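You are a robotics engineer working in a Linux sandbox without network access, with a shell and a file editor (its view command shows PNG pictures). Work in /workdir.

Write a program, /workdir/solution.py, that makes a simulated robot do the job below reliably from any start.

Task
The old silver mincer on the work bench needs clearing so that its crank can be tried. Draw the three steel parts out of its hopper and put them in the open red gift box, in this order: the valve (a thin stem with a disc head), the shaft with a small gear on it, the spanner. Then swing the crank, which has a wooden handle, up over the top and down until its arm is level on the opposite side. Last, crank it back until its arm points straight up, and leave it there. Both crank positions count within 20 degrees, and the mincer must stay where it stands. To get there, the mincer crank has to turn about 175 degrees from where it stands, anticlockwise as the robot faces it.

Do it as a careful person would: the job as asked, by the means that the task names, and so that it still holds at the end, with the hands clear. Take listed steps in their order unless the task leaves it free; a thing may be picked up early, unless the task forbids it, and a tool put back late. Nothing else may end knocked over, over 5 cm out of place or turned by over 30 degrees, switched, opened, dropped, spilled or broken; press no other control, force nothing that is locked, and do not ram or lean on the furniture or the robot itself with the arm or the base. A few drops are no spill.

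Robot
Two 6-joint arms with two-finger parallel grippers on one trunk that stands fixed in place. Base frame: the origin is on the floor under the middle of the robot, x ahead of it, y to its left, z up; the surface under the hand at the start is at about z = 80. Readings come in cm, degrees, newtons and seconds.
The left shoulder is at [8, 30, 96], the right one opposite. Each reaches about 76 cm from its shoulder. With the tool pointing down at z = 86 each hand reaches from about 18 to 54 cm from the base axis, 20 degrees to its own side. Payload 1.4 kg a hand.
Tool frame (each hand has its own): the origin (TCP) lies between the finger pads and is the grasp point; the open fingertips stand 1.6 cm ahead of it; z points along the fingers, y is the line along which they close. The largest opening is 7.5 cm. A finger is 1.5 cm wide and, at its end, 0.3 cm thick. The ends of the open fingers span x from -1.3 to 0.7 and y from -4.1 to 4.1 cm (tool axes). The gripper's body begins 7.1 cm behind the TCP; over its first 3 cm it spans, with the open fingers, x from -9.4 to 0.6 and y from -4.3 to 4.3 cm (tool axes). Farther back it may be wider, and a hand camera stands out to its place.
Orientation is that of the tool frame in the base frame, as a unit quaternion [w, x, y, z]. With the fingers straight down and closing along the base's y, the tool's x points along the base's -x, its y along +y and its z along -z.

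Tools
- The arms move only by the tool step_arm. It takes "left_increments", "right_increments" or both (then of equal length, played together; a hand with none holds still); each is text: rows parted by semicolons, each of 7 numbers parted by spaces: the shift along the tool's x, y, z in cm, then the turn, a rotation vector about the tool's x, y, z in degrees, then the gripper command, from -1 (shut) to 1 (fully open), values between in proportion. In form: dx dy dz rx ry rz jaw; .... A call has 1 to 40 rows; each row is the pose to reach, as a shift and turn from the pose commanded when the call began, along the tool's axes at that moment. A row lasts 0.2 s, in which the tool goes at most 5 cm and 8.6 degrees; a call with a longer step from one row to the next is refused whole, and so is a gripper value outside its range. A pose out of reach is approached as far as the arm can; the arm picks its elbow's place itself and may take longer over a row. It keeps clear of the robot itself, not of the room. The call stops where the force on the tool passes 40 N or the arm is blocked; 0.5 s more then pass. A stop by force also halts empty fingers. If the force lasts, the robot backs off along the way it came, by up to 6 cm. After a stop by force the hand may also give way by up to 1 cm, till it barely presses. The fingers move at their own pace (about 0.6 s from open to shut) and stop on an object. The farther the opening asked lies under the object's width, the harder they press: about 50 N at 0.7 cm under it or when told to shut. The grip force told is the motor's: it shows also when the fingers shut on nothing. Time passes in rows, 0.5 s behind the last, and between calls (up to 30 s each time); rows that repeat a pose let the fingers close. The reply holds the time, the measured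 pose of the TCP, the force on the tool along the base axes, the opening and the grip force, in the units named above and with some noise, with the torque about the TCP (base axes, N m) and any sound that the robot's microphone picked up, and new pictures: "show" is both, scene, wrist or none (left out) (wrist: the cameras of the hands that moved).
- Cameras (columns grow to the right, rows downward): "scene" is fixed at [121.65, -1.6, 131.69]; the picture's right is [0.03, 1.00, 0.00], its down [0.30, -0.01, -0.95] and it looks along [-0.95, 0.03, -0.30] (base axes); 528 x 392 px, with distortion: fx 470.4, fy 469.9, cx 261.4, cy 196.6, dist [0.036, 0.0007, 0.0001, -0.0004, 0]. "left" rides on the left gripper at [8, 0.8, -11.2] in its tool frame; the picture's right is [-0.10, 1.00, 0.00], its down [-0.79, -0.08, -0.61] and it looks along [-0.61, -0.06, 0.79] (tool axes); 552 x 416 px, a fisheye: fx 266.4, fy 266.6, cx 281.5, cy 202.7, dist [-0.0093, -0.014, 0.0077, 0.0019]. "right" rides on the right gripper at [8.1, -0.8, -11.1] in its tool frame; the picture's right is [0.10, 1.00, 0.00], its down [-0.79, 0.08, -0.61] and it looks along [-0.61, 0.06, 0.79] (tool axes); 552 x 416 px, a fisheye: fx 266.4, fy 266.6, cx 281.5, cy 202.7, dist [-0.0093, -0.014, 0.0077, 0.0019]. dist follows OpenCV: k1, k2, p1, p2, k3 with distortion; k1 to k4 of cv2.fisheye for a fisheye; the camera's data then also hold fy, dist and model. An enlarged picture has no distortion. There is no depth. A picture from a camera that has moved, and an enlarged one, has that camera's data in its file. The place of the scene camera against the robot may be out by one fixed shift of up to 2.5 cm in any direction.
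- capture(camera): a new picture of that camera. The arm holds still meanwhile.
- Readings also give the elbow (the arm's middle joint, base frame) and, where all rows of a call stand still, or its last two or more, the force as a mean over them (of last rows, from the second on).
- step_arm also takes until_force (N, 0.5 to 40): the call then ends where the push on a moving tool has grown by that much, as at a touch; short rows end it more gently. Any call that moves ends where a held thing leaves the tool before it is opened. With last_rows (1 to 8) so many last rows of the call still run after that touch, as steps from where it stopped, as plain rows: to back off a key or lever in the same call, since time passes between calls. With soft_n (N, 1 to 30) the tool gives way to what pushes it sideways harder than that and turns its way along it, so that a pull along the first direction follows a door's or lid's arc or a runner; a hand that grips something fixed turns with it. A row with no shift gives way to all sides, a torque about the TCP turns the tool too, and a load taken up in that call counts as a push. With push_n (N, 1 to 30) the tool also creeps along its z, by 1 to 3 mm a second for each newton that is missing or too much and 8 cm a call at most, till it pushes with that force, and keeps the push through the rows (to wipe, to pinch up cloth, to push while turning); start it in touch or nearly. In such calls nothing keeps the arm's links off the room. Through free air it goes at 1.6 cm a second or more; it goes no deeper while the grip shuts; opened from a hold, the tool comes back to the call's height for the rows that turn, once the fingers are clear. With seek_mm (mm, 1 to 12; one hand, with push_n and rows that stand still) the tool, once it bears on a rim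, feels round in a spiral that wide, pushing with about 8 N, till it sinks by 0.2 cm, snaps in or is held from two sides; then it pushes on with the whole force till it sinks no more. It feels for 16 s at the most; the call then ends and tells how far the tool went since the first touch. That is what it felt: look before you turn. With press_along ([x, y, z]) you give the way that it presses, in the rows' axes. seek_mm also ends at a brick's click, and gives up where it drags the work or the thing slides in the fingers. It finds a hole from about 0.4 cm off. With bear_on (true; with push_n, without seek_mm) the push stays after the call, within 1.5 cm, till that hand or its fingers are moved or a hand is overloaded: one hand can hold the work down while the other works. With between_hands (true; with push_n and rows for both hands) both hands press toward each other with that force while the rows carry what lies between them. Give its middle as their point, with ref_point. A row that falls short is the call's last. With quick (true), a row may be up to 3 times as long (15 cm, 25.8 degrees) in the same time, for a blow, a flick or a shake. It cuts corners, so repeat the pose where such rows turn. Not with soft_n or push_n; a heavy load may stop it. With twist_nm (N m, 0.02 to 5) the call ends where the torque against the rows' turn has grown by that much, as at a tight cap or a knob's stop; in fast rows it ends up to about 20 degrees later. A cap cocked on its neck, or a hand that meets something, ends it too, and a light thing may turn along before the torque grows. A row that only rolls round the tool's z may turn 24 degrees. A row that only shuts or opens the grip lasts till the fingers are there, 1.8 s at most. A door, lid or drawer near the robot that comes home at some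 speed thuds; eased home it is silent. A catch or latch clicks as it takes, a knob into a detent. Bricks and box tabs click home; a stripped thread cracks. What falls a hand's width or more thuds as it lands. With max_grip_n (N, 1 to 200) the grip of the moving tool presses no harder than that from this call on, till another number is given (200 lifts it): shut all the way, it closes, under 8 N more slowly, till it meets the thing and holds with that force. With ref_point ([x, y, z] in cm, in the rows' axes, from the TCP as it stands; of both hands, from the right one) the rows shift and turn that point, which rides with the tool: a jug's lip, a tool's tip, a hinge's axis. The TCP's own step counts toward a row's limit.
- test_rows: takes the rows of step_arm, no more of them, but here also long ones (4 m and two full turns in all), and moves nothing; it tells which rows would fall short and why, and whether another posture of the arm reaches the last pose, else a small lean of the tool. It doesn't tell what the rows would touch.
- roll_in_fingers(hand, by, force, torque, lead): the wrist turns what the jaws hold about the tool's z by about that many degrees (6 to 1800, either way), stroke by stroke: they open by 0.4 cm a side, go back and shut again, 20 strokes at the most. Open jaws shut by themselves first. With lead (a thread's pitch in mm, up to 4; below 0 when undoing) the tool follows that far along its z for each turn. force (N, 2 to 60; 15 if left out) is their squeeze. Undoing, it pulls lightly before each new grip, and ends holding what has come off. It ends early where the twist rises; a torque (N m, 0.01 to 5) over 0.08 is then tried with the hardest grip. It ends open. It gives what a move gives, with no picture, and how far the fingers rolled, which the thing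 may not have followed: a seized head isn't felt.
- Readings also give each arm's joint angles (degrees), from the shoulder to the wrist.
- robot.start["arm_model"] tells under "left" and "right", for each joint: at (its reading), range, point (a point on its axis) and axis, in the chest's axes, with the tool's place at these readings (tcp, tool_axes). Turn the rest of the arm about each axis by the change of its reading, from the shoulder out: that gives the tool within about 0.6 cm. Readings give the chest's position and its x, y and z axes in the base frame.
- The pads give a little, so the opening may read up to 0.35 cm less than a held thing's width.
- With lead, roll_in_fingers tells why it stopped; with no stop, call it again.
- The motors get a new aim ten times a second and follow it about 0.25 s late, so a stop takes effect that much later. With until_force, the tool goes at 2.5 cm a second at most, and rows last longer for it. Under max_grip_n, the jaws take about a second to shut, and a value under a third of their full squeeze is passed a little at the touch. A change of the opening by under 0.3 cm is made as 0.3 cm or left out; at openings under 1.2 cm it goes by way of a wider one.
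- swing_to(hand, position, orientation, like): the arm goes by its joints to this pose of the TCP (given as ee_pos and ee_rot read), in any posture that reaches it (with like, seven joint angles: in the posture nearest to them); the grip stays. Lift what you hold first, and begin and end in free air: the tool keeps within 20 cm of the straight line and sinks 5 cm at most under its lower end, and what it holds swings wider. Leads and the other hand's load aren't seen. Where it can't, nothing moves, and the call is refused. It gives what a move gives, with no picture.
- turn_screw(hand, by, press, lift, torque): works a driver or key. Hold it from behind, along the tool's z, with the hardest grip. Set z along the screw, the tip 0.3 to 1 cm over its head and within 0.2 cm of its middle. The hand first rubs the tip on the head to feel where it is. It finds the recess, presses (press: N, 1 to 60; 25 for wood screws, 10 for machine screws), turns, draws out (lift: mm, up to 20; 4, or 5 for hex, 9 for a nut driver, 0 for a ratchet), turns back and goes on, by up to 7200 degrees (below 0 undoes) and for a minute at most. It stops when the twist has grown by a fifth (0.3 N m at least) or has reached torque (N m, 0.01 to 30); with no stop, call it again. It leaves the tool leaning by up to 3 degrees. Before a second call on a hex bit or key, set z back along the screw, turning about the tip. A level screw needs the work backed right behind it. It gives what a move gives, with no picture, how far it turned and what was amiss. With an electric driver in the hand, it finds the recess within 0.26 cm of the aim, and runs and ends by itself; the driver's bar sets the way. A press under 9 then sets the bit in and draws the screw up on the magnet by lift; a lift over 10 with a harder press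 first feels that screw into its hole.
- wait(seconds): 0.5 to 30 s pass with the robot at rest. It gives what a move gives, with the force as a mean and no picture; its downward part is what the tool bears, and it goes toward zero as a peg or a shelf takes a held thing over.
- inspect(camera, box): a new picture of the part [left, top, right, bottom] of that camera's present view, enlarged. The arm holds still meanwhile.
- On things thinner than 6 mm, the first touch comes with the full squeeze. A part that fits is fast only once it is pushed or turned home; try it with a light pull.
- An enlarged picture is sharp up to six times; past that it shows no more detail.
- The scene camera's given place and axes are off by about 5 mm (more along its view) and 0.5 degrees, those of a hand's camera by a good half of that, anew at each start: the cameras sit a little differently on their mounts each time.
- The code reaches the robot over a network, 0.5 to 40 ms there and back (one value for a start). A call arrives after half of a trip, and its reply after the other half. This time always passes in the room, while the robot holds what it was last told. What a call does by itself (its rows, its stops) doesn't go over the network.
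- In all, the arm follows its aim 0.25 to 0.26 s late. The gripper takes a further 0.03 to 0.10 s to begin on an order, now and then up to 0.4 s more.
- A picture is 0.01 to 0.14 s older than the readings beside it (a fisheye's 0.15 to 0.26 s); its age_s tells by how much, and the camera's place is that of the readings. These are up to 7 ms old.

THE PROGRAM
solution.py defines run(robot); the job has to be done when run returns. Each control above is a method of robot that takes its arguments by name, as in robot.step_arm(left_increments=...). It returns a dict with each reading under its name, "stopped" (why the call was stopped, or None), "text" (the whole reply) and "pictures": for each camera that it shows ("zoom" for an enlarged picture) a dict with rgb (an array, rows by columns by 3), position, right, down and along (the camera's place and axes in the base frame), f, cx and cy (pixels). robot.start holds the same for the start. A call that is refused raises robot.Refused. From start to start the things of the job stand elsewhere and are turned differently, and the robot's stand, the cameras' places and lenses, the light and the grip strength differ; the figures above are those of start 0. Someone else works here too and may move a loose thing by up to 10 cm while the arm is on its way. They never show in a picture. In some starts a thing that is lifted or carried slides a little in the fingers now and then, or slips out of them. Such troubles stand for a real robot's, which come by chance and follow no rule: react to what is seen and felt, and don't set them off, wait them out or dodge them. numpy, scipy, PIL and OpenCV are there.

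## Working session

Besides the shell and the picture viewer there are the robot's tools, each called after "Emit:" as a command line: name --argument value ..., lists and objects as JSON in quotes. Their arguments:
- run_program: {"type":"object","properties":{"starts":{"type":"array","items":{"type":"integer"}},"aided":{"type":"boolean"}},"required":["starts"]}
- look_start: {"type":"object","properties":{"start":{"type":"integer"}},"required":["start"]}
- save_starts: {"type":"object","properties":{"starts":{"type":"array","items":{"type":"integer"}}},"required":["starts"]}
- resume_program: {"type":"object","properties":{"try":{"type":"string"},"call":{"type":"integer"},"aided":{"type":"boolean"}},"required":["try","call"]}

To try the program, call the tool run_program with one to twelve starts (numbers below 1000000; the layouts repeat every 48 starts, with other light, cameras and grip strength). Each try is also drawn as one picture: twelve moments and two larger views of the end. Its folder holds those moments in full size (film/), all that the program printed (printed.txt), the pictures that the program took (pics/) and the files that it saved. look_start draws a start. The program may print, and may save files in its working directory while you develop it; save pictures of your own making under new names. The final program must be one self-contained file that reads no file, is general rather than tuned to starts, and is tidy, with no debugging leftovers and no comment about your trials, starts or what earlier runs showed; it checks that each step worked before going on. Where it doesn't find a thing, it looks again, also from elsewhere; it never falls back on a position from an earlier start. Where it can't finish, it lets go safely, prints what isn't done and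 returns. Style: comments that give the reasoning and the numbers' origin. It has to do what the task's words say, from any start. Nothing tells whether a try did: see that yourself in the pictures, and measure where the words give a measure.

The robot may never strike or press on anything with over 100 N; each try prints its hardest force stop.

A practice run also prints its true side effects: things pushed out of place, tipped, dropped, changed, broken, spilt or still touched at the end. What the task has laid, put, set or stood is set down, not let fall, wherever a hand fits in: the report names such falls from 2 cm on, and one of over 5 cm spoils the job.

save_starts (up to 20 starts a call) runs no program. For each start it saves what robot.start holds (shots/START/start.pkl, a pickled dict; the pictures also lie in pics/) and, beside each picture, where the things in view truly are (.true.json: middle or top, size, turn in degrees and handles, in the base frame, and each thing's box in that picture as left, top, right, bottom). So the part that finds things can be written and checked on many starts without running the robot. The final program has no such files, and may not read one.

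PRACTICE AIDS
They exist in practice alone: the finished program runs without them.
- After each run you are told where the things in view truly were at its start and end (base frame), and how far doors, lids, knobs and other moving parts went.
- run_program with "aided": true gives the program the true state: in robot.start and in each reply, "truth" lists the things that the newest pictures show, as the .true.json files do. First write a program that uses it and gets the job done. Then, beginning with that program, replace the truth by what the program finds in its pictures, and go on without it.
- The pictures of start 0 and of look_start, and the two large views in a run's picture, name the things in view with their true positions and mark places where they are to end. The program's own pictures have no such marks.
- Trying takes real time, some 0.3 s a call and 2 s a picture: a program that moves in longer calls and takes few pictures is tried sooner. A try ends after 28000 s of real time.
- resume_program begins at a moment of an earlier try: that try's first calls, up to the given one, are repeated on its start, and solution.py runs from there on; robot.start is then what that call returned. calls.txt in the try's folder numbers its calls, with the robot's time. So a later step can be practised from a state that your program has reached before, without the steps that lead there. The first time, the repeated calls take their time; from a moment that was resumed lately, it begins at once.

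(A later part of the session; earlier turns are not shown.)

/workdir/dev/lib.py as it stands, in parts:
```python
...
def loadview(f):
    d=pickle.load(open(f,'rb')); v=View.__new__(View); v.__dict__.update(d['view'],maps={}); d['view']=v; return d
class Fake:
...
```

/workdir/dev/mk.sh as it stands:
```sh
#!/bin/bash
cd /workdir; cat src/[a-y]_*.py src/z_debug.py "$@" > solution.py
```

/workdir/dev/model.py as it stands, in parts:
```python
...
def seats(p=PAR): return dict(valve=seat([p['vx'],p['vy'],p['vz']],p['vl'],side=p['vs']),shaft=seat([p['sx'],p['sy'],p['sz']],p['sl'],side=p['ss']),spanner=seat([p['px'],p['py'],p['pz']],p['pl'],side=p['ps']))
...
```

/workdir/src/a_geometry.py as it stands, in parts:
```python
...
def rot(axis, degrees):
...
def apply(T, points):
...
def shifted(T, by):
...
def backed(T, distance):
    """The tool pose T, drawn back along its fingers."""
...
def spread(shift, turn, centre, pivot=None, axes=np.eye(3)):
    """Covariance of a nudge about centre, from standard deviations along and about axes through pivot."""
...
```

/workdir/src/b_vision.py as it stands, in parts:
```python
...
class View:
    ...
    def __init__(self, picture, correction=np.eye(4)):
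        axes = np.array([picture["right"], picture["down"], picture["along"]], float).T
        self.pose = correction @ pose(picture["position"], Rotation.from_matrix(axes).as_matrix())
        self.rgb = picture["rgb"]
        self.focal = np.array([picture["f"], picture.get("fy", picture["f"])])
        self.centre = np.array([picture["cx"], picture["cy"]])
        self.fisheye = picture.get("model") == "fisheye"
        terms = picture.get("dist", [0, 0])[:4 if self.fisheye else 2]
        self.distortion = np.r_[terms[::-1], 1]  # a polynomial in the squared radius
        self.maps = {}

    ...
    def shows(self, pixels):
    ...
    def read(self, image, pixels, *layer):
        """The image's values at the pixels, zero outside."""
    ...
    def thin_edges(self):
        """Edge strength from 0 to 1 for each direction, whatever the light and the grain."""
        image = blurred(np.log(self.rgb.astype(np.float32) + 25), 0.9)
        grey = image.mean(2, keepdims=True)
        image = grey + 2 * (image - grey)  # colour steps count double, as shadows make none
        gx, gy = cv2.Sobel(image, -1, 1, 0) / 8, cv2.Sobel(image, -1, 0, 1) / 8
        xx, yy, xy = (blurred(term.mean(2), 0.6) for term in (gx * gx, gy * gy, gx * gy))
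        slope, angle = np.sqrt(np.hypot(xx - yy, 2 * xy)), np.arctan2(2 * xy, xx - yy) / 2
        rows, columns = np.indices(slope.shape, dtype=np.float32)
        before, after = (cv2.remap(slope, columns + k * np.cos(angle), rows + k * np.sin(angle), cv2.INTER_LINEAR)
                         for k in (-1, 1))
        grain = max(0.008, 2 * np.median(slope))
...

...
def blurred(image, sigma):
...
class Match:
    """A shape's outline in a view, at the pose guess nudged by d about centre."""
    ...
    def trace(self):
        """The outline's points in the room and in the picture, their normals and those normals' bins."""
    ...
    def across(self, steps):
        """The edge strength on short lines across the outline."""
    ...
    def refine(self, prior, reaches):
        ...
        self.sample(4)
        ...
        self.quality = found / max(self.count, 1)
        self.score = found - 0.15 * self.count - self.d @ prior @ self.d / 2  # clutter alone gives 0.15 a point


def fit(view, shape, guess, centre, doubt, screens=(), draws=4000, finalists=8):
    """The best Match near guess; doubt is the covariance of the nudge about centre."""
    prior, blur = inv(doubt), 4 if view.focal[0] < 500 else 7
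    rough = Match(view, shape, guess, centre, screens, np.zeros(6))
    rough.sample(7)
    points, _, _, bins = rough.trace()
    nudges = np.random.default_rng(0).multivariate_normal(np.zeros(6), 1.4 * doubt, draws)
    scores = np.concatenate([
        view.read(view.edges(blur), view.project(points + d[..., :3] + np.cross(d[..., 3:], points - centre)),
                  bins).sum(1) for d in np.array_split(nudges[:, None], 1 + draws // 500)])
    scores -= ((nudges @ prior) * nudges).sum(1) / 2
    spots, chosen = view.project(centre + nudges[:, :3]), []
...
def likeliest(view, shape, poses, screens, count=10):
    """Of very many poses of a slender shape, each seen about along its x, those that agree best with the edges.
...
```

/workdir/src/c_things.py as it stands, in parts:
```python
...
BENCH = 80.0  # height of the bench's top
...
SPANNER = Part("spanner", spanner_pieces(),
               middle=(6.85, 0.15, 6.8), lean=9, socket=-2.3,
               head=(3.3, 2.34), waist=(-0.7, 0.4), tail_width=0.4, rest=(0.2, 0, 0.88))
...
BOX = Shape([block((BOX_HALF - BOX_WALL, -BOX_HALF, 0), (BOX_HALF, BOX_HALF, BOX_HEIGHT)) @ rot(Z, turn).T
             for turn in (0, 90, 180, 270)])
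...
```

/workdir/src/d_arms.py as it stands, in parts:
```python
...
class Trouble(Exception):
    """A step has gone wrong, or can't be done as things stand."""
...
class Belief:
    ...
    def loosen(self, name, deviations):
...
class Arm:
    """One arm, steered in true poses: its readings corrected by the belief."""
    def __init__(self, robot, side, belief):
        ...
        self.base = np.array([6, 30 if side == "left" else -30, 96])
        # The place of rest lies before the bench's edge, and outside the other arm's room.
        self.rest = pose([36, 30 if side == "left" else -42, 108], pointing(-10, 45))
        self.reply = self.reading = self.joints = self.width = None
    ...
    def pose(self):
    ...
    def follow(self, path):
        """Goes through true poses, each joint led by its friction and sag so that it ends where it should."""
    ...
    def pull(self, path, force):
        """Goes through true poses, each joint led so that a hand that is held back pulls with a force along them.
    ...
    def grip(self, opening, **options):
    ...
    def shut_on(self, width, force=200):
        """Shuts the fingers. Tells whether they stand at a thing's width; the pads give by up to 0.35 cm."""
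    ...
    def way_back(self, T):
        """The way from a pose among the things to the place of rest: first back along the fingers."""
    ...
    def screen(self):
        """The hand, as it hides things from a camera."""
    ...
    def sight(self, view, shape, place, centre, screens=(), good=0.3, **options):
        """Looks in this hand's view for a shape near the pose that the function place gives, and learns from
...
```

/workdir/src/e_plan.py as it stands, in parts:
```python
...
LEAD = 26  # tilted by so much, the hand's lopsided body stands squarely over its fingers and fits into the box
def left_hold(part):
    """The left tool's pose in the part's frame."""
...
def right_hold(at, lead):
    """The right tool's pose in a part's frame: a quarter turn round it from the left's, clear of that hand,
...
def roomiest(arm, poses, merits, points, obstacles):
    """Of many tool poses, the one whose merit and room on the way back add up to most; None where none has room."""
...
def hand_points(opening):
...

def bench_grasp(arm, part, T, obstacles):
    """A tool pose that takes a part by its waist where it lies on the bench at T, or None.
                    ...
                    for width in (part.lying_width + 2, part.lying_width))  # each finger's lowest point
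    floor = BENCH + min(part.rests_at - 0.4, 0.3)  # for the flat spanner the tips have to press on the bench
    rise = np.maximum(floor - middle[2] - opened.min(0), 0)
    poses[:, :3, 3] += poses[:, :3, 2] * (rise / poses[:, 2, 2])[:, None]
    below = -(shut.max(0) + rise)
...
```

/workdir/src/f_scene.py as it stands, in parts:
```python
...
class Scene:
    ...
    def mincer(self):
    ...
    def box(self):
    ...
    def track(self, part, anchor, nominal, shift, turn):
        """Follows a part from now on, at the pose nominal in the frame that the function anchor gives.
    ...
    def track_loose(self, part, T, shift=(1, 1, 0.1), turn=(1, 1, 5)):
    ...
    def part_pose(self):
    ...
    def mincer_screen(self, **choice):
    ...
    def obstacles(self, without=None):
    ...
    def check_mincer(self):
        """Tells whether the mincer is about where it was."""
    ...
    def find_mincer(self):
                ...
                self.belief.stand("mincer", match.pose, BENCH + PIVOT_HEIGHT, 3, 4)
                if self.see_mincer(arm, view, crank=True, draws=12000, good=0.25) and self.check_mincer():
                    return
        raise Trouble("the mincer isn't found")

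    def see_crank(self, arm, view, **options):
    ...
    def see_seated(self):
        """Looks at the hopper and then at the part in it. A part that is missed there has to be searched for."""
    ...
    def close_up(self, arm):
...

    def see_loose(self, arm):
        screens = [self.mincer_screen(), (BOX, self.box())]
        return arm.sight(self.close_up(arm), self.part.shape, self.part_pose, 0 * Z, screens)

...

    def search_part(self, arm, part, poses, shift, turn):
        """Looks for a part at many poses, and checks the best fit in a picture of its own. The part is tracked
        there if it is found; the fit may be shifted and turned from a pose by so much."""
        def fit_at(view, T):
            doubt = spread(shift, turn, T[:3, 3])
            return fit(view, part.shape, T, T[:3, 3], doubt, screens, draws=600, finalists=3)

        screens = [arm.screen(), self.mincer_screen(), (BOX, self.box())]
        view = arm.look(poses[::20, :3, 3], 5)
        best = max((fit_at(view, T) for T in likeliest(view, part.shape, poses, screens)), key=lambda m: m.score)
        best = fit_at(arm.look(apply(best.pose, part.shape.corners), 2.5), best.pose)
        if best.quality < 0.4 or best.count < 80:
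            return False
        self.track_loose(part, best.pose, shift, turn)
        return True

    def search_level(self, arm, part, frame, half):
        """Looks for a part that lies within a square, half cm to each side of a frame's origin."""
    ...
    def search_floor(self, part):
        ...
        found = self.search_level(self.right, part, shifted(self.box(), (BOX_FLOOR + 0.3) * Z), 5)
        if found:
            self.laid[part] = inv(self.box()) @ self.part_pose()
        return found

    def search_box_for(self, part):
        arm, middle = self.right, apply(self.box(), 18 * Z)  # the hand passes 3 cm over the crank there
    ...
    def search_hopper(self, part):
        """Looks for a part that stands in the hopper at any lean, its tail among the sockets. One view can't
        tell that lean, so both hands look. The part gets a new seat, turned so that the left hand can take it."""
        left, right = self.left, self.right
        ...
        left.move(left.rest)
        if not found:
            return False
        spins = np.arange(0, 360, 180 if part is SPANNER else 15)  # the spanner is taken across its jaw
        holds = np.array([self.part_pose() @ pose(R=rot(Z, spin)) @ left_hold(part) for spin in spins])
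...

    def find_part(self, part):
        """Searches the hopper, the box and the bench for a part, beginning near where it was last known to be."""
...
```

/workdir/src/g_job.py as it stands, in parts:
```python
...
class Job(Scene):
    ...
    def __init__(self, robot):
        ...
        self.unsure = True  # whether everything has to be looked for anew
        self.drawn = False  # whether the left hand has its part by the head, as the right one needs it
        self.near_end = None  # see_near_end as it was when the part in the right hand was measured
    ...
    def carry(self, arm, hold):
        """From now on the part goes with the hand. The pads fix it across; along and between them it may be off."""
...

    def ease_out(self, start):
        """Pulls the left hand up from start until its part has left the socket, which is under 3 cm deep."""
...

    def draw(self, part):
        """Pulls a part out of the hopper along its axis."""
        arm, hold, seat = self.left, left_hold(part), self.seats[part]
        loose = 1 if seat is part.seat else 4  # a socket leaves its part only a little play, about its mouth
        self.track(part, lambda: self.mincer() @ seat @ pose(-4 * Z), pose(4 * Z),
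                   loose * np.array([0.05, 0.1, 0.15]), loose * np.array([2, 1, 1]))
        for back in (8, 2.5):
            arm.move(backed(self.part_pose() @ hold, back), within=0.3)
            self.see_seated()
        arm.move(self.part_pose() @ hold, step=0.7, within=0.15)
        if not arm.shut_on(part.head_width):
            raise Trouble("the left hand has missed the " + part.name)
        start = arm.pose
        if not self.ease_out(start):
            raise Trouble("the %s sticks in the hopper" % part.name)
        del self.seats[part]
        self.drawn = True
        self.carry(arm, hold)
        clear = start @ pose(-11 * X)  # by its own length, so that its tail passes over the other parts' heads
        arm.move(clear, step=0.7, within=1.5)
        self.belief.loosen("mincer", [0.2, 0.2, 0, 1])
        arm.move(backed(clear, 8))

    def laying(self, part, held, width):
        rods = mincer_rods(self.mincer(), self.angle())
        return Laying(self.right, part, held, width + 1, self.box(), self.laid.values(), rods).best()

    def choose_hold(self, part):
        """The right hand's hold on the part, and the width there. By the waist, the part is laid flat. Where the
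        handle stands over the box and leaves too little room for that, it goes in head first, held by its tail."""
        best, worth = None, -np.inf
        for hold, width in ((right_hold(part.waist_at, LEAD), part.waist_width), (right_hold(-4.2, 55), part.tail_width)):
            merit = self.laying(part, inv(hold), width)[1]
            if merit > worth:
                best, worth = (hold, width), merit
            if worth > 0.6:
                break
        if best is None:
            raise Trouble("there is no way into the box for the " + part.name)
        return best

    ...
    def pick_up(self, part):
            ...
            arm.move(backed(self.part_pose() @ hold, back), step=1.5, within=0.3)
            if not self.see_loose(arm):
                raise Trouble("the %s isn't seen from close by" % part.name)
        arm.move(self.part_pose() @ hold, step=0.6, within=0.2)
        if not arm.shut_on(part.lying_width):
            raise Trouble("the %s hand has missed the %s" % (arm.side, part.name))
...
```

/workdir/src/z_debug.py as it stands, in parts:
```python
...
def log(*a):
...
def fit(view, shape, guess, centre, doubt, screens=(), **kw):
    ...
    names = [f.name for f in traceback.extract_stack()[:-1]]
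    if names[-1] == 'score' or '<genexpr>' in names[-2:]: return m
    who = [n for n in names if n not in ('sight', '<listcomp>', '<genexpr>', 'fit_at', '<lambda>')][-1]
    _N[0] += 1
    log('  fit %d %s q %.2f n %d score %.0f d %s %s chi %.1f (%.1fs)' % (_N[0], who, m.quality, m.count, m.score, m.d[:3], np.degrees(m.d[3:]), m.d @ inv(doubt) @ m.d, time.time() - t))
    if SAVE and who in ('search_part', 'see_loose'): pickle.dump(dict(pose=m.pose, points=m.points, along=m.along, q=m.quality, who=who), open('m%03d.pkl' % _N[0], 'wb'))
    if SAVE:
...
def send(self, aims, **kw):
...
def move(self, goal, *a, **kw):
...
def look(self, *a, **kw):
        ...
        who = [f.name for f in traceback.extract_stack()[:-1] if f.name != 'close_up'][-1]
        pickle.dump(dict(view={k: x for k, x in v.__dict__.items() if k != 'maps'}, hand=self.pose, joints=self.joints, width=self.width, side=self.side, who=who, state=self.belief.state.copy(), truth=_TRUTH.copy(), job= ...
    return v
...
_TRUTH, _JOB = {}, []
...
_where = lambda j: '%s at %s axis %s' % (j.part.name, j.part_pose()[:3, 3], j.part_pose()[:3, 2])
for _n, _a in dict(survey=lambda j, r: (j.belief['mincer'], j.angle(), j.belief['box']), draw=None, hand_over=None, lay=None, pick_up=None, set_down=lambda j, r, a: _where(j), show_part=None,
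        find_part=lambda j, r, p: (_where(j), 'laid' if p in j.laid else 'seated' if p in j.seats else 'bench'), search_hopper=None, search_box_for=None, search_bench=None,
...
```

```bash
cd /workdir && awk '/^> pick_up/{c++} c==4' runs/017_start55/log.txt | head -48 | cut -c1-175
```

```text
> pick_up shaft
     310.4 r n1 p [ 40.01 -30.03 107.98] w 4.40/4.4 g 0 F [-0.7 -1.4 -2. ] lead [ 0.09  0.21 -0.51  0.65 -0.22  0.17]  
     315.3 r n20 p [51.9   5.48 89.3 ] w 4.40/4.4 g 0 F [ 2.  -0.7 -0.2] lead [ 0.37  1.02 -0.8  -0.02 -0.08  0.14]  
     316.4 r n3 p [52.63  7.92 86.66] w 4.40/4.4 g 0 F [-4.2 -3.1  0.6] lead [ 0.27  0.55 -0.15 -0.24 -0.3   0.31]  
  move right pick_up [52.68  7.76 86.75] err [-0.05  0.16 -0.08] 0.4 slack 3.7
  fit 141 see_loose q 0.31 n 175 score 25 d [0.82 0.19 1.23] [-0.29 -0.33 -0.22] chi 3.7 (0.7s)
     318.2 r n3 p [53.97 10.46 84.15] w 4.40/4.4 g 0 F [-9.5 -6.3 -1.9] lead [ 0.29  0.91 -0.82  0.55 -0.41  0.21]  
  move right pick_up [54.03 10.52 83.93] err [-0.07 -0.06  0.21] 0.2 slack 1.3
  fit 143 see_loose q 0.34 n 186 score 33 d [-0.12 -0.24  0.49] [-0.02  0.62 -0.07] chi 3.6 (0.7s)
     320.8 r n5 p [54.46 12.16 82.2 ] w 4.40/4.4 g 0 F [-4.7 -3.2  3.9] lead [ 0.25  2.4  -2.36  1.47 -0.26  0.14]  
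     321.6 r n1 p [54.44 12.13 82.02] w 4.38/4.4 g 0 F [-5.7 -6.   6.4] lead [ 0.33  4.35 -2.98  2.64 -0.54 -0.32]  
     322.3 r n1 p [54.45 12.11 82.08] w 4.38/4.4 g 0 F [ 1.4 -1.  10.1] lead [ 0.32  6.52 -3.25  3.89 -0.65 -0.39]  
     323.0 r n1 p [54.44 12.08 82.13] w 4.40/4.4 g 0 F [-3.6 -3.2  3.7] lead [ 0.27  3.8  -3.08  4.89 -0.57 -0.32]  
     323.7 r n1 p [54.41 12.09 82.21] w 4.40/4.4 g 0 F [ 0.6 -0.4  2.9] lead [ 0.24  3.3  -1.84  5.05 -0.57 -0.32]  
     324.4 r n1 p [54.38 12.1  82.11] w 4.40/4.4 g 0 F [-3.7 -3.4  7.4] lead [ 0.22  4.24 -0.56  4.51 -0.59 -0.22]  
  move right pick_up [54.58 12.25 81.75] err [-0.19 -0.15  0.36] 0.5 slack 0.0
     325.3 r n1 p [54.45 12.09 82.16] w 2.16/0.0 g 56 F [ 2.2 -0.1  6. ] lead [ 0.27  5.66 -3.53  6.29 -0.62 -0.16]  
     331.4 r n27 p [ 35.72 -41.76 106.88] w 2.16/0.0 g 56 F [-2.1  1.8 -2.8] lead [-0.21  0.29 -1.22  0.43  0.25 -0.39]  
> lay shaft
> show_part
     334.9 r n15 p [ 52.72  -2.75 105.68] w 2.16/0.0 g 56 F [-5.  -1.5  0.1] lead [ 0.18  0.03 -0.62 -1.83  0.43 -0.36]  
  move right show_part [ 52.39  -2.88 108.07] err [ 0.33  0.14 -2.4 ] 3.8 slack 6.5
     337.4 l n10 p [ 47.55   2.92 109.6 ] w 7.48/7.5 g 0 F [-4.9  4.5 -1.3] lead [ 0.15  0.61 -1.01  0.38 -0.82 -0.27]  
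  move left show_part [ 47.39   3.24 109.43] err [ 0.16 -0.32  0.17] 0.3 slack 6.2
> measure_in_right
  fit 145 see_held q 0.49 n 105 score 35 d [-0.06  0.63  0.25] [-0.44 -0.51  1.07] chi 1.5 (0.6s)
  fit 146 see_held q 0.54 n 143 score 54 d [ 0.32 -0.53  0.18] [ 2.17  0.63 -1.23] chi 3.8 (0.1s)
> see_near_end
  fit 148 see_near_end q 0.30 n 162 score 23 d [0.07 0.2  0.22] [-0.56 -0.18  1.31] chi 2.4 (0.6s)
NOTE see_near_end None
     340.1 l n4 p [ 45.74  12.73 111.46] w 7.48/7.5 g 0 F [ 3.9 -1.2  1.5] lead [ 0.28 -0.77 -0.56  2.73 -0.59 -0.01]  
  move left measure_in_right [ 45.36  12.71 111.41] err [0.38 0.02 0.05] 0.6 slack 5.5
NOTE measure_in_right [-0.17  0.01  0.06  1.51  0.96 -0.94]
> laying shaft  2.3600000000000003
NOTE laying 0.66
     344.5 r n13 p [ 59.89 -36.59 104.47] w 2.16/0.0 g 56 F [-12.5   0.3  -6.6] lead [-0.12  0.85 -1.49 -0.22 -0.87  0.17]  
  move right come_over_box [ 60.04 -36.75 105.37] err [-0.15  0.16 -0.9 ] 1.6 slack 3.4
     345.4 r n2 p [ 63.05 -37.03  99.93] w 2.16/0.0 g 56 F [-9.2  0.6 -2.5] lead [-0.2   0.55 -0.02 -1.29 -0.9  -0.2 ]  
  move right come_over_box [ 63.01 -37.12 100.37] err [ 0.03  0.09 -0.45] 0.6 slack 3.6
  fit 150 see_box q 0.63 n 203 score 96 d [ 0.16 -1.08  0.34] [-0.23 -0.41 -0.16] chi 0.9 (0.4s)
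> laying shaft  2.3600000000000003
NOTE laying 0.67
     348.0 r n1 p [ 63.11 -37.7   99.33] w 2.16/0.0 g 56 F [11.8  0.   1.1] lead [-0.08 -1.36  0.23 -1.02 -0.05  0.21]  
     348.7 r n1 p [ 62.8  -37.43  99.44] w 2.16/0.0 g 56 F [ 7.4 -0.7 -0.4] lead [ 0.02 -1.77  0.33 -0.77  0.06  0.12]  
  move right come_over_box [ 62.91 -37.56  99.88] err [-0.11  0.13 -0.44] 0.8 slack 3.8
  fit 152 see_box q 0.61 n 203 score 92 d [-0.29  0.29  0.4 ] [-0.14  0.07  0.03] chi 2.1 (0.4s)
     350.1 r n2 p [ 66.69 -37.8   98.27] w 2.16/0.0 g 56 F [-14.5   0.6  -4.5] lead [-0.12  0.35 -0.81 -0.29  0.19 -0.4 ]  
  move right lay [ 66.58 -37.75  97.91] err [ 0.11 -0.04  0.36] 0.7 slack 1.4
```

```bash
cd /workdir && python - <<'E'
def sub(p,a,b,cnt=1):
    s=open(p).read(); assert s.count(a)>=1,(p,a); open(p,'w').write(s.replace(a,b) if cnt==0 else s.replace(a,b,cnt))
def cut(p,a,b,new):
    s=open(p).read(); i=s.index(a); j=s.index(b,i); open(p,'w').write(s[:i]+new+s[j:])
V,A,P,S,J=['src/%s.py'%n for n in ('b_vision','d_arms','e_plan','f_scene','g_job')]
sub(V,'''        self.rgb = picture["rgb"]
''','''        self.rgb = picture["rgb"]
        self.shades = blurred(np.log(self.rgb.astype(np.float32) + 25), 0.9)  # steps in these don't depend on the light
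''')
sub(V,'''        image = blurred(np.log(self.rgb.astype(np.float32) + 25), 0.9)
        grey = image.mean(2, keepdims=True)
        image = grey + 2 * (image - grey)''','''        grey = self.shades.mean(2, keepdims=True)
        image = grey + 2 * (self.shades - grey)''')
sub(V,'''  # clutter alone gives 0.15 a point

''','''  # clutter alone gives 0.15 a point

    def distinctness(self):
        """How well a steel part stands out: its edges' strength times the square of its contrast, for the worse of
        its wide and its slim stretch. Wood grain has edges but no contrast, and a rim has no wide stretch."""
        points, pixels, normals, _ = self.trace()
        aside = 0.13 * self.view.focal[0] / norm(points - self.view.eye, axis=1, keepdims=True) * normals  # 1.3 mm
        shades, colours = np.moveaxis(self.view.shades, 2, 0), np.arange(3)[:, None]
        step = np.abs(self.view.read(shades, pixels + aside, colours) - self.view.read(shades, pixels - aside, colours))
        contrast = np.minimum(step.max(0) / 0.4, 1) * self.view.shows(pixels + aside) * self.view.shows(pixels - aside)
        edges, wide = self.across(np.array([-1.0, 0, 1])).max(1), norm(self.points[:, :2], axis=1) > 0.7
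        return min(edges[on].mean() * contrast[on].mean() ** 2 if on.sum() > 12 else 0 for on in (wide, ~wide))

''')
cut(S,'''    def search_part(self''','''    def search_level''','''    def search_part(self, arm, part, poses, shift, turn):
        """Looks for a part at many poses, from which it may be shifted and turned by so much, and checks the best
        fit, either way round, in a picture of its own. The part is tracked there if it is found."""
        def best_fit(view, guesses, **options):
            return max((fit(view, part.shape, T, T[:3, 3], spread(shift, turn, T[:3, 3]), screens, **options)
                        for T in guesses), key=Match.distinctness)

        screens = [arm.screen(), self.mincer_screen(), (BOX, self.box())]
        view = arm.look(poses[::20, :3, 3], 5)
        T = best_fit(view, likeliest(view, part.shape, poses, screens), draws=600, finalists=3).pose
        best = best_fit(arm.look(apply(T, part.shape.corners), 2.5), [T, pose(T[:3, 3], rot(Z, 180) @ T[:3, :3])])
        if best.distinctness() < 0.16:  # parts reach 0.2 to 0.35, clutter 0.1
            return False
        self.track_loose(part, best.pose, shift, turn)
        return True

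''')
sub(S,'''    def see_loose(self, arm):
        screens = [self.mincer_screen(), (BOX, self.box())]
        return arm.sight(self.close_up(arm), self.part.shape, self.part_pose, 0 * Z, screens)''',
'''    def see_loose(self, arm, **options):
        screens = [self.mincer_screen(), (BOX, self.box())]
        return arm.sight(self.close_up(arm), self.part.shape, self.part_pose, 0 * Z, screens, **options)''')
cut(S,'''        if not found:
            return False
        spins''','''    def find_part''','''        if found:
            self.seats[part] = inv(self.mincer()) @ self.part_pose()
        return found

''')
sub(S,"so both hands look. The part gets a new seat, turned so that the left hand can take it.","so both hands look. The part gets a new seat.")
sub(S,'''view, crank=True, draws=12000, good=0.25) and self.check_mincer():
                    return''','''view, crank=True, draws=12000, good=0.25) and self.check_mincer():
                    # The hands rest over the bench from now on, so that nothing can slip to the floor.
                    self.left.rest[0, 3] = self.right.rest[0, 3] = self.mincer()[0, 3] - 14
                    return''')
sub(A,"        # The place of rest lies before the bench's edge, and outside the other arm's room.\n","        # The place of rest lies before the crank's sweep, and outside the other arm's room.\n")
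# planning
sub(P,'''def bench_grasp(arm''','''def hopper_grasp(arm, part, T, obstacles):
    """A tool pose that takes a part by its head where it leans in the hopper at T, or None."""
    spins = range(0, 360, 180 if part is SPANNER else 15)  # the spanner is taken across its jaw
    turns = np.array(list(product(spins, range(-60, 61, 15))))
    poses = np.array([T @ pose(R=rot(Z, spin)) @ left_hold(part) @ pose(R=rot(Y, lead)) for spin, lead in turns])
    return roomiest(arm, poses, -0.01 * np.abs(turns[:, 1]), hand_points(part.head_width + 2.5), obstacles)


def bench_grasp(arm''')
sub(P,'''    floor = BENCH + min(part.rests_at - 0.4, 0.3)  # for the flat spanner the tips have to press on the bench
    rise = np.maximum(floor - middle[2] - opened.min(0), 0)
''','''    rise = BENCH - middle[2] - opened.min(0)
''')
# job
cut(J,'''    def ease_out''','''    def laying(''','''    def draw(self, part):
        """Pulls a part out of the hopper along its axis."""
        arm, hold, seat = self.left, left_hold(part), self.seats[part]
        in_socket = seat is part.seat  # a socket leaves its part only a little play, about its mouth
        play = np.array([[0.05, 0.1, 0.15], [2, 1, 1]]) * (1 if in_socket else 4)
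        self.track(part, lambda: self.mincer() @ seat @ pose(-4 * Z), pose(4 * Z), *play)
        if not in_socket:
            grasp = hopper_grasp(arm, part, self.part_pose(), self.obstacles(without=part))
            if grasp is None:
                raise Trouble("the %s can't be reached in the hopper" % part.name)
            hold = inv(self.part_pose()) @ grasp
            arm.grip(part.head_width + 2.5)
            arm.follow(arm.way_back(grasp)[:5:-1])
        for back in (8, 2.5):
            arm.move(backed(self.part_pose() @ hold, back), within=0.3)
            self.see_seated()
        arm.move(self.part_pose() @ hold, step=0.7, within=0.15)
        if not arm.shut_on(part.head_width):
            raise Trouble("the left hand has missed the " + part.name)
        start, axis = arm.pose, self.part_pose()[:3, 2]
        self.ease_out(axis)
        del self.seats[part]
        self.squarely = in_socket
        self.carry(arm, hold)
        clear = shifted(start, 11 * axis)  # by its own length, so that its tail passes over the other parts' heads
        arm.move(clear, step=0.7, within=1.5)
        self.belief.loosen("mincer", [0.2, 0.2, 0, 1])
        arm.move(backed(clear, 8))

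    def ease_out(self, axis):
        """Pulls until the part has left its socket, which is under 3 cm deep. A part wedges under any side load of
        over a seventh of the pull, so the pull is kept straight, and too weak to move the mincer."""
        arm = self.left
        start, risen = arm.pose, 0
        for force in (2, 2, 2, 3, 3, 4, 4, 5):
            arm.pull([shifted(start, (risen + by) * axis) for by in np.arange(0, 1.6, 0.25)], force)
            risen = (arm.pose[:3, 3] - start[:3, 3]) @ axis
            if risen > 3.7:
                return
        arm.send([arm.joints])  # no more pull, or the hand would spring up as it lets go
        raise Trouble("the %s sticks in the hopper" % self.part.name)

''')
sub(J,"self.drawn = False  # whether the left hand has its part by the head, as the right one needs it","self.squarely = False  # whether the left hand holds its part as the hand-over needs it")
sub(J,"self.drawn","self.squarely",0)
cut(J,'''            if not self.see_loose(arm):
                raise Trouble("the %s isn't seen from close by"''','''        if not arm.shut_on(part.lying_width)''','''            if not self.see_loose(arm, good=0.22):  # seen end on, the outline is a poor one
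                raise Trouble("the %s isn't seen from close by" % part.name)
        arm.move(backed(self.part_pose() @ hold, 1.2), step=0.6, within=0.2)
        arm.move(backed(self.part_pose() @ hold, -0.5), step=0.6)  # the tips touch the bench with a newton or two
''')
sub(J,'''        for hold, width in ((right_hold(part.waist_at, LEAD), part.waist_width), (right_hold(-4.2, 55), part.tail_width)):
''','''        holds = (right_hold(part.waist_at, LEAD), part.waist_width), (right_hold(-4.2, 55), part.tail_width)
        for hold, width in holds:
''')
D='src/z_debug.py'
sub(D,"""    if names[-1] == 'score' or '<genexpr>' in names[-2:]: return m""","""    if names[-1] == 'score' or kw.get('finalists') == 3: return m""")
sub(D,"'<genexpr>', 'fit_at',","'<genexpr>', 'best_fit',")
sub(D,"    _N[0] += 1\n    log('  fit","    _N[0] += 1\n    if who == 'search_part': log('DIST %d %.2f' % (_N[0], m.distinctness()), m.pose[:3, 3])\n    log('  fit")
sub(D,"if k != 'maps'}","if k not in ('maps', 'shades')}")
sub(D,"draw=None,","draw=None, ease_out=None,")
sub('dev/lib.py',"maps={});","maps={}); v.shades=blurred(np.log(v.rgb.astype(np.float32)+25),0.9);")
E
cat > dev/x_slip.py <<'E'

# practice fault: each part is let go once at a random moment of its carry
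_send2 = Arm.send
_F = dict(rng=None, rows={}, due={})
def send2(self, aims, **kw):
    j = _JOB[0] if _JOB else None
    if j and self.laden and j.part is not None:
        if _F['rng'] is None: _F['rng'] = np.random.default_rng(int(self.robot.start['pictures']['scene']['rgb'].astype(int).sum()) + SALT)
        n = j.part.name
        due = _F['due'].setdefault(n, int(_F['rng'].integers(1, 36))); done = _F['rows'].get(n, 0)
        _F['rows'][n] = done + len(aims)
        if done < due <= done + len(aims):
            _send2(self, aims[:due - done], **kw)
            log('FAULT drop', n, self.side, 'row', due, 'at', j.part_pose()[:3, 3])
            self.robot.step_arm(**{self.side + '_increments': '0 0 0 0 0 0 %.2f' % ((self.width + 1.5) / 3.75 - 1)})
            self.robot.wait(seconds=1)
            return _send2(self, [self.aim])
    return _send2(self, aims, **kw)
Arm.send = send2
SALT = 0
E
bash dev/mk.sh dev/x_slip.py && python -c "import solution"
```

```text
(no output)
```

Emit:
run_program --starts '[0,55,3,1022]' --aided true

```text
start 0: the program ran to its end; ended at 242 s after 175 calls; force stops 0; side effects: none; picture: runs/022_start0/film.png
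truly, at the start (base frame, cm): engine valve middle [63.3, 10.3, 97.8], turned 65.0 degrees; gift box middle [53.9, -15.6, 84.8], turned -53.0 degrees; pinion shaft middle [59.8, 6.8, 98.0], turned 65.0 degrees; old spanner middle [62.0, 10.2, 97.5], turned 65.0 degrees; mincer crank middle [52.6, -1.6, 91.9], turned to -56.8 degrees (shut 0.0, open 360.0); strap drawer middle [55.7, -25.0, 66.9], slid to 0.0 (shut 0.0, open 32.0); tag drawer middle [55.7, 25.5, 66.9], slid to 0.0 (shut 0.0, open 32.0); ribbon bracelet middle [67.5, 34.0, 81.1], turned -90.0 degrees; mincer ornament middle [65.8, 9.9, 87.8], turned 90.0 degrees; leather key fob middle [70.0, -20.9, 80.3], turned -90.0 degrees; brown fob key ring middle [70.0, -16.8, 80.3], turned to -0.1 degrees (shut -120.0, open 120.0); mincer ring nut middle [67.3, 10.1, 90.7], turned to 0.0 degrees (shut 0.0, open 120.0); sponge middle [70.0, 50.0, 81.6]; care card middle [68.5, -7.2, 80.1], turned -90.0 degrees; ribbon bracelet middle [77.5, -30.0, 81.2], turned -90.0 degrees; leather key fob middle [76.5, -20.9, 80.3], turned -90.0 degrees
truly, at the end (base frame, cm): engine valve middle [49.6, -1.1, 85.4], turned -90.0 degrees; gift box middle [54.0, -15.7, 84.8], turned -54.0 degrees; pinion shaft middle [59.8, 6.8, 98.0], turned 65.0 degrees; old spanner middle [62.0, 10.2, 97.5], turned 65.0 degrees; mincer crank middle [52.6, -1.6, 91.1], turned to -60.5 degrees (shut 0.0, open 360.0); mincer ornament middle [65.8, 9.9, 87.8], turned 90.0 degrees; mincer ring nut middle [67.3, 10.1, 90.7], turned to 0.0 degrees (shut 0.0, open 120.0); ribbon bracelet middle [67.5, 34.0, 81.1], turned -90.0 degrees; corded bracelet middle [70.0, -39.0, 80.8], turned -90.0 degrees; leather strap middle [66.5, -60.0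, 80.2], turned -92.0 degrees; tag drawer middle [55.7, 25.5, 66.9], slid to 0.0 (shut 0.0, open 32.0); leather strap middle [72.0, -58.0, 80.2], turned -90.0 degrees; sponge middle [70.0, 50.0, 81.6]; leather key fob middle [70.0, -20.9, 80.3], turned -90.0 degrees
truly, parts that move: mincer crank turns from 0 (shut) to 360 (open) degrees: -56.8 at the start, -60.5 to -56.8 on the way, -60.5 at the end; strap drawer slides from 0 (shut) to 320 (open) mm: 0 at the start, 0 to 0 on the way, 0 at the end; tag drawer slides from 0 (shut) to 320 (open) mm: 0 at the start, 0 to 0 on the way, 0 at the end; brown fob key ring turns from -120 (shut) to 120 (open) degrees: -0.1 at the start, -0.1 to -0.1 on the way, -0.1 at the end; mincer ring nut turns from 0 (shut) to 120 (open) degrees: 0 at the start, 0 to 0 on the way, 0 at the end; brown fob rivet slides from 0 (shut) to 3 (open) mm: 0 at the start, 0 to 0 on the way, 0 at the end
Trouble: the part has slipped out of the right hand
Trouble: the valve lies where no hand can take it
Trouble: the valve lies where no hand can take it
Trouble: the valve lies where no hand can take it
Trouble: the valve lies where no hand can take it
Trouble: the valve lies where no hand can take it
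Not done: the valve into the gift box; the shaft into the gift box; the spanner into the gift box; the crank over to level; the crank back to upright

start 55: the program ran to its end; ended at 1029 s after 588 calls; force stops 0; side effects: engine valve on the floor; picture: runs/022_start55/film.png
truly, at the start (base frame, cm): engine valve middle [68.3, 0.3, 97.8], turned 65.0 degrees; gift box middle [66.6, -37.0, 84.8], turned 175.0 degrees; pinion shaft middle [64.8, -3.2, 98.0], turned 65.0 degrees; old spanner middle [67.0, 0.2, 97.5], turned 65.0 degrees; mincer crank middle [57.6, -11.6, 91.9], turned to -56.8 degrees (shut 0.0, open 360.0); strap drawer middle [60.7, -35.0, 66.9], slid to 0.0 (shut 0.0, open 32.0); tag drawer middle [60.7, 15.5, 66.9], slid to 0.0 (shut 0.0, open 32.0); ribbon bracelet middle [72.5, 24.0, 81.1], turned -90.0 degrees; leather key fob middle [75.0, -30.9, 80.3], turned -90.0 degrees; brown fob key ring middle [75.0, -26.8, 80.3], turned to -0.1 degrees (shut -120.0, open 120.0); care card middle [73.5, -17.2, 80.1], turned -90.0 degrees; sponge middle [75.0, 40.0, 81.6]; mincer ornament middle [70.8, -0.1, 87.8], turned 90.0 degrees; corded bracelet middle [75.0, -49.0, 80.8], turned -90.0 degrees; leather key fob middle [81.5, -30.9, 80.3], turned -90.0 degrees; mincer ring nut middle [72.3, 0.1, 90.7], turned to 0.0 degrees (shut 0.0, open 120.0)
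truly, at the end (base frame, cm): gift box middle [66.6, -37.0, 84.8], turned 175.0 degrees; pinion shaft middle [64.8, -3.2, 98.0], turned 65.0 degrees; old spanner middle [67.0, 0.2, 97.5], turned 65.0 degrees; mincer crank middle [57.5, -11.1, 87.3], turned to -79.3 degrees (shut 0.0, open 360.0); ribbon bracelet middle [72.5, 24.0, 81.1], turned -90.0 degrees; sponge middle [75.0, 40.0, 81.6]; corded bracelet middle [75.0, -49.0, 80.8], turned -90.0 degrees; mincer ornament middle [70.8, -0.1, 87.8], turned 90.0 degrees; leather key fob middle [75.0, -30.9, 80.3], turned -90.0 degrees; mincer ring nut middle [72.3, 0.1, 90.7], turned to 0.0 degrees (shut 0.0, open 120.0); brown fob key ring middle [75.0, -26.8, 80.3], turned to -0.1 degrees (shut -120.0, open 120.0); strap drawer middle [60.7, -35.0, 66.9], slid to 0.0 (shut 0.0, open 32.0); tag drawer middle [60.7, 15.5, 66.9], slid to 0.0 (shut 0.0, open 32.0); ribbon bracelet middle [82.5, -40.0, 81.2], turned -90.0 degrees
truly, parts that move: mincer crank turns from 0 (shut) to 360 (open) degrees: -56.8 at the start, -79.3 to -56.8 on the way, -79.3 at the end; strap drawer slides from 0 (shut) to 320 (open) mm: 0 at the start, 0 to 0 on the way, 0 at the end; tag drawer slides from 0 (shut) to 320 (open) mm: 0 at the start, 0 to 0 on the way, 0 at the end; brown fob key ring turns from -120 (shut) to 120 (open) degrees: -0.1 at the start, -0.1 to -0.1 on the way, -0.1 at the end; mincer ring nut turns from 0 (shut) to 120 (open) degrees: 0 at the start, 0 to 0 on the way, 0 at the end; brown fob rivet slides from 0 (shut) to 3 (open) mm: 0 at the start, 0 to 0 on the way, 0 at the end; press ram slides from 0 (shut) to 30 (open) mm: 0 at the start, 0 to 0 on the way, 0 at the end; press lever turns from 0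 (shut) to 63 (open) degrees: -0 at the start, -0 to -0 on the way, -0 at the end
Trouble: the part has slipped out of the right hand
Trouble: the valve isn't found
Trouble: the valve isn't found
Trouble: the valve isn't found
Trouble: the valve isn't found
Trouble: the valve isn't found
Not done: the valve into the gift box; the shaft into the gift box; the spanner into the gift box; the crank over to level; the crank back to upright

start 3: the program ran to its end; ended at 514 s after 345 calls; force stops 0; side effects: engine valve was dropped, not set down; picture: runs/022_start3/film.png
truly, at the start (base frame, cm): engine valve middle [63.3, 5.3, 97.8], turned 65.0 degrees; gift box middle [54.0, -19.4, 84.8], turned 82.0 degrees; pinion shaft middle [59.8, 1.8, 98.0], turned 65.0 degrees; old spanner middle [62.0, 5.2, 97.5], turned 65.0 degrees; mincer crank middle [52.6, -6.6, 91.9], turned to -56.8 degrees (shut 0.0, open 360.0); strap drawer middle [55.7, -30.0, 66.9], slid to 0.0 (shut 0.0, open 32.0); tag drawer middle [55.7, 20.5, 66.9], slid to 0.0 (shut 0.0, open 32.0); ribbon bracelet middle [67.5, 29.0, 81.1], turned -90.0 degrees; leather key fob middle [70.0, -25.9, 80.3], turned -90.0 degrees; brown fob key ring middle [70.0, -21.8, 80.3], turned to -0.1 degrees (shut -120.0, open 120.0); mincer ornament middle [65.8, 4.9, 87.8], turned 90.0 degrees; sponge middle [70.0, 45.0, 81.6]; care card middle [68.5, -12.2, 80.1], turned -90.0 degrees; mincer ring nut middle [67.3, 5.1, 90.7], turned to 0.0 degrees (shut 0.0, open 120.0); leather key fob middle [76.5, -25.9, 80.3], turned -90.0 degrees; ribbon bracelet middle [77.5, -35.0, 81.2], turned -90.0 degrees
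truly, at the end (base frame, cm): engine valve middle [57.8, -18.8, 81.4], turned -45.0 degrees; gift box middle [53.9, -19.4, 84.8], turned 82.0 degrees; pinion shaft middle [53.5, -19.1, 81.6], turned 114.0 degrees; old spanner middle [53.2, -21.1, 81.5], turned 100.0 degrees; mincer crank middle [52.5, 5.4, 102.4], turned to 27.7 degrees (shut 0.0, open 360.0); ribbon bracelet middle [67.5, 29.0, 81.1], turned -90.0 degrees; mincer ornament middle [65.7, 4.8, 87.8], turned 89.0 degrees; corded bracelet middle [70.0, -44.0, 80.8], turned -90.0 degrees; mincer ring nut middle [67.3, 4.9, 90.7], turned to 0.0 degrees (shut 0.0, open 120.0); sponge middle [70.0, 45.0, 81.6]; leather key fob middle [70.0, -25.9, 80.3], turned -90.0 degrees; leather strap middle [66.5, -65.0, 80.2], turned -92.0 degrees; tag drawer middle [55.7, 20.5, 66.9], slid to 0.0 (shut 0.0, open 32.0); strap drawer middle [55.7, -30.0, 66.9], slid to 0.0 (shut 0.0, open 32.0); ribbon bracelet middle [77.5, -35.0, 81.2], turned -90.0 degrees; box lid middle [79.2, 26.0, 83.2], turned -86.0 degrees
truly, parts that move: mincer crank turns from 0 (shut) to 360 (open) degrees: -56.8 at the start, -57.8 to 115.6 on the way, 27.7 at the end; strap drawer slides from 0 (shut) to 320 (open) mm: 0 at the start, 0 to 0 on the way, 0 at the end; tag drawer slides from 0 (shut) to 320 (open) mm: 0 at the start, 0 to 0 on the way, 0 at the end; brown fob key ring turns from -120 (shut) to 120 (open) degrees: -0.1 at the start, -0.1 to -0.1 on the way, -0.1 at the end; mincer ring nut turns from 0 (shut) to 120 (open) degrees: 0 at the start, 0 to 0 on the way, 0 at the end; brown fob rivet slides from 0 (shut) to 3 (open) mm: 0 at the start, 0 to 0 on the way, 0 at the end; teal fob rivet slides from 0 (shut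) to 3 (open) mm: 0 at the start, 0 to 0 on the way, 0 at the end; teal fob key ring turns from -120 (shut) to 120 (open) degrees: -0.1 at the start, -0.1 to -0.1 on the way, -0.1 at the end
Trouble: the part has slipped out of the right hand
Trouble: the valve lies where no hand can take it
Trouble: the part has slipped out of the left hand
Trouble: the part has slipped out of the right hand
Done: the three parts are in the gift box, and the crank has been over and stands upright.

start 1022: the program ran to its end; ended at 1226 s after 737 calls; force stops 0; side effects: spare was pushed out of place; picture: runs/022_start1022/film.png
truly, at the start (base frame, cm): engine valve middle [63.3, 5.3, 97.8], turned 65.0 degrees; gift box middle [58.1, -31.2, 84.8], turned 13.0 degrees; pinion shaft middle [59.8, 1.8, 98.0], turned 65.0 degrees; old spanner middle [62.0, 5.2, 97.5], turned 65.0 degrees; mincer crank middle [52.6, -6.6, 91.9], turned to -56.8 degrees (shut 0.0, open 360.0); strap drawer middle [55.7, -30.0, 66.9], slid to 0.0 (shut 0.0, open 32.0); tag drawer middle [55.7, 20.5, 66.9], slid to 0.0 (shut 0.0, open 32.0); ribbon bracelet middle [67.5, 29.0, 81.1], turned -90.0 degrees; leather key fob middle [70.0, -25.9, 80.3], turned -90.0 degrees; brown fob key ring middle [70.0, -21.8, 80.3], turned to -0.1 degrees (shut -120.0, open 120.0); sponge middle [70.0, 45.0, 81.6]; mincer ornament middle [65.8, 4.9, 87.8], turned 90.0 degrees; care card middle [68.5, -12.2, 80.1], turned -90.0 degrees; mincer ring nut middle [67.3, 5.1, 90.7], turned to 0.0 degrees (shut 0.0, open 120.0); leather key fob middle [76.5, -25.9, 80.3], turned -90.0 degrees; ribbon bracelet middle [77.5, -35.0, 81.2], turned -90.0 degrees
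truly, at the end (base frame, cm): engine valve middle [58.4, -32.4, 81.4], turned 84.0 degrees; gift box middle [58.1, -31.2, 84.8], turned 13.0 degrees; pinion shaft middle [53.0, -0.2, 81.2], turned -11.0 degrees; old spanner middle [62.0, 5.2, 97.5], turned 65.0 degrees; mincer crank middle [52.6, -6.6, 91.8], turned to -57.3 degrees (shut 0.0, open 360.0); ribbon bracelet middle [59.7, -29.2, 81.5], turned 154.0 degrees; mincer ornament middle [65.8, 4.9, 87.8], turned 90.0 degrees; corded bracelet middle [70.0, -44.0, 80.8], turned -90.0 degrees; mincer ring nut middle [67.3, 5.1, 90.7], turned to 0.0 degrees (shut 0.0, open 120.0); sponge middle [70.0, 45.0, 81.6]; leather key fob middle [70.0, -25.9, 80.3], turned -90.0 degrees; leather strap middle [66.5, -65.0, 80.2], turned -92.0 degrees; tag drawer middle [55.7, 20.5, 66.9], slid to 0.0 (shut 0.0, open 32.0); strap drawer middle [55.7, -30.0, 66.9], slid to 0.0 (shut 0.0, open 32.0); ribbon bracelet middle [77.5, -35.0, 81.2], turned -90.0 degrees; box lid middle [79.5, 26.2, 83.2], turned -86.0 degrees
truly, parts that move: mincer crank turns from 0 (shut) to 360 (open) degrees: -56.8 at the start, -57.3 to -56.8 on the way, -57.3 at the end; strap drawer slides from 0 (shut) to 320 (open) mm: 0 at the start, 0 to 0 on the way, 0 at the end; tag drawer slides from 0 (shut) to 320 (open) mm: 0 at the start, 0 to 0 on the way, 0 at the end; brown fob key ring turns from -120 (shut) to 120 (open) degrees: -0.1 at the start, -0.1 to -0.1 on the way, -0.1 at the end; mincer ring nut turns from 0 (shut) to 120 (open) degrees: 0 at the start, 0 to 0 on the way, 0 at the end; brown fob rivet slides from 0 (shut) to 3 (open) mm: 0 at the start, 0 to 0 on the way, 0 at the end; teal fob rivet slides from 0 (shut) to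 3 (open) mm: 0 at the start, 0 to 0 on the way, 0 at the end; cash box key turns from 0 (shut) to 90 (open) degrees: -0 at the start, -0 to -0 on the way, -0 at the end
Trouble: the part has slipped out of the left hand
Trouble: the valve isn't found
Trouble: the valve isn't found
Trouble: the valve isn't found
Trouble: the valve isn't found
Trouble: the part has slipped out of the left hand
Trouble: the shaft lies where no hand can take it
Trouble: the shaft lies where no hand can take it
Trouble: the shaft lies where no hand can take it
Trouble: the shaft lies where no hand can take it
Trouble: the shaft lies where no hand can take it
Not done: the shaft into the gift box; the spanner into the gift box; the crank over to level; the crank back to upright
```

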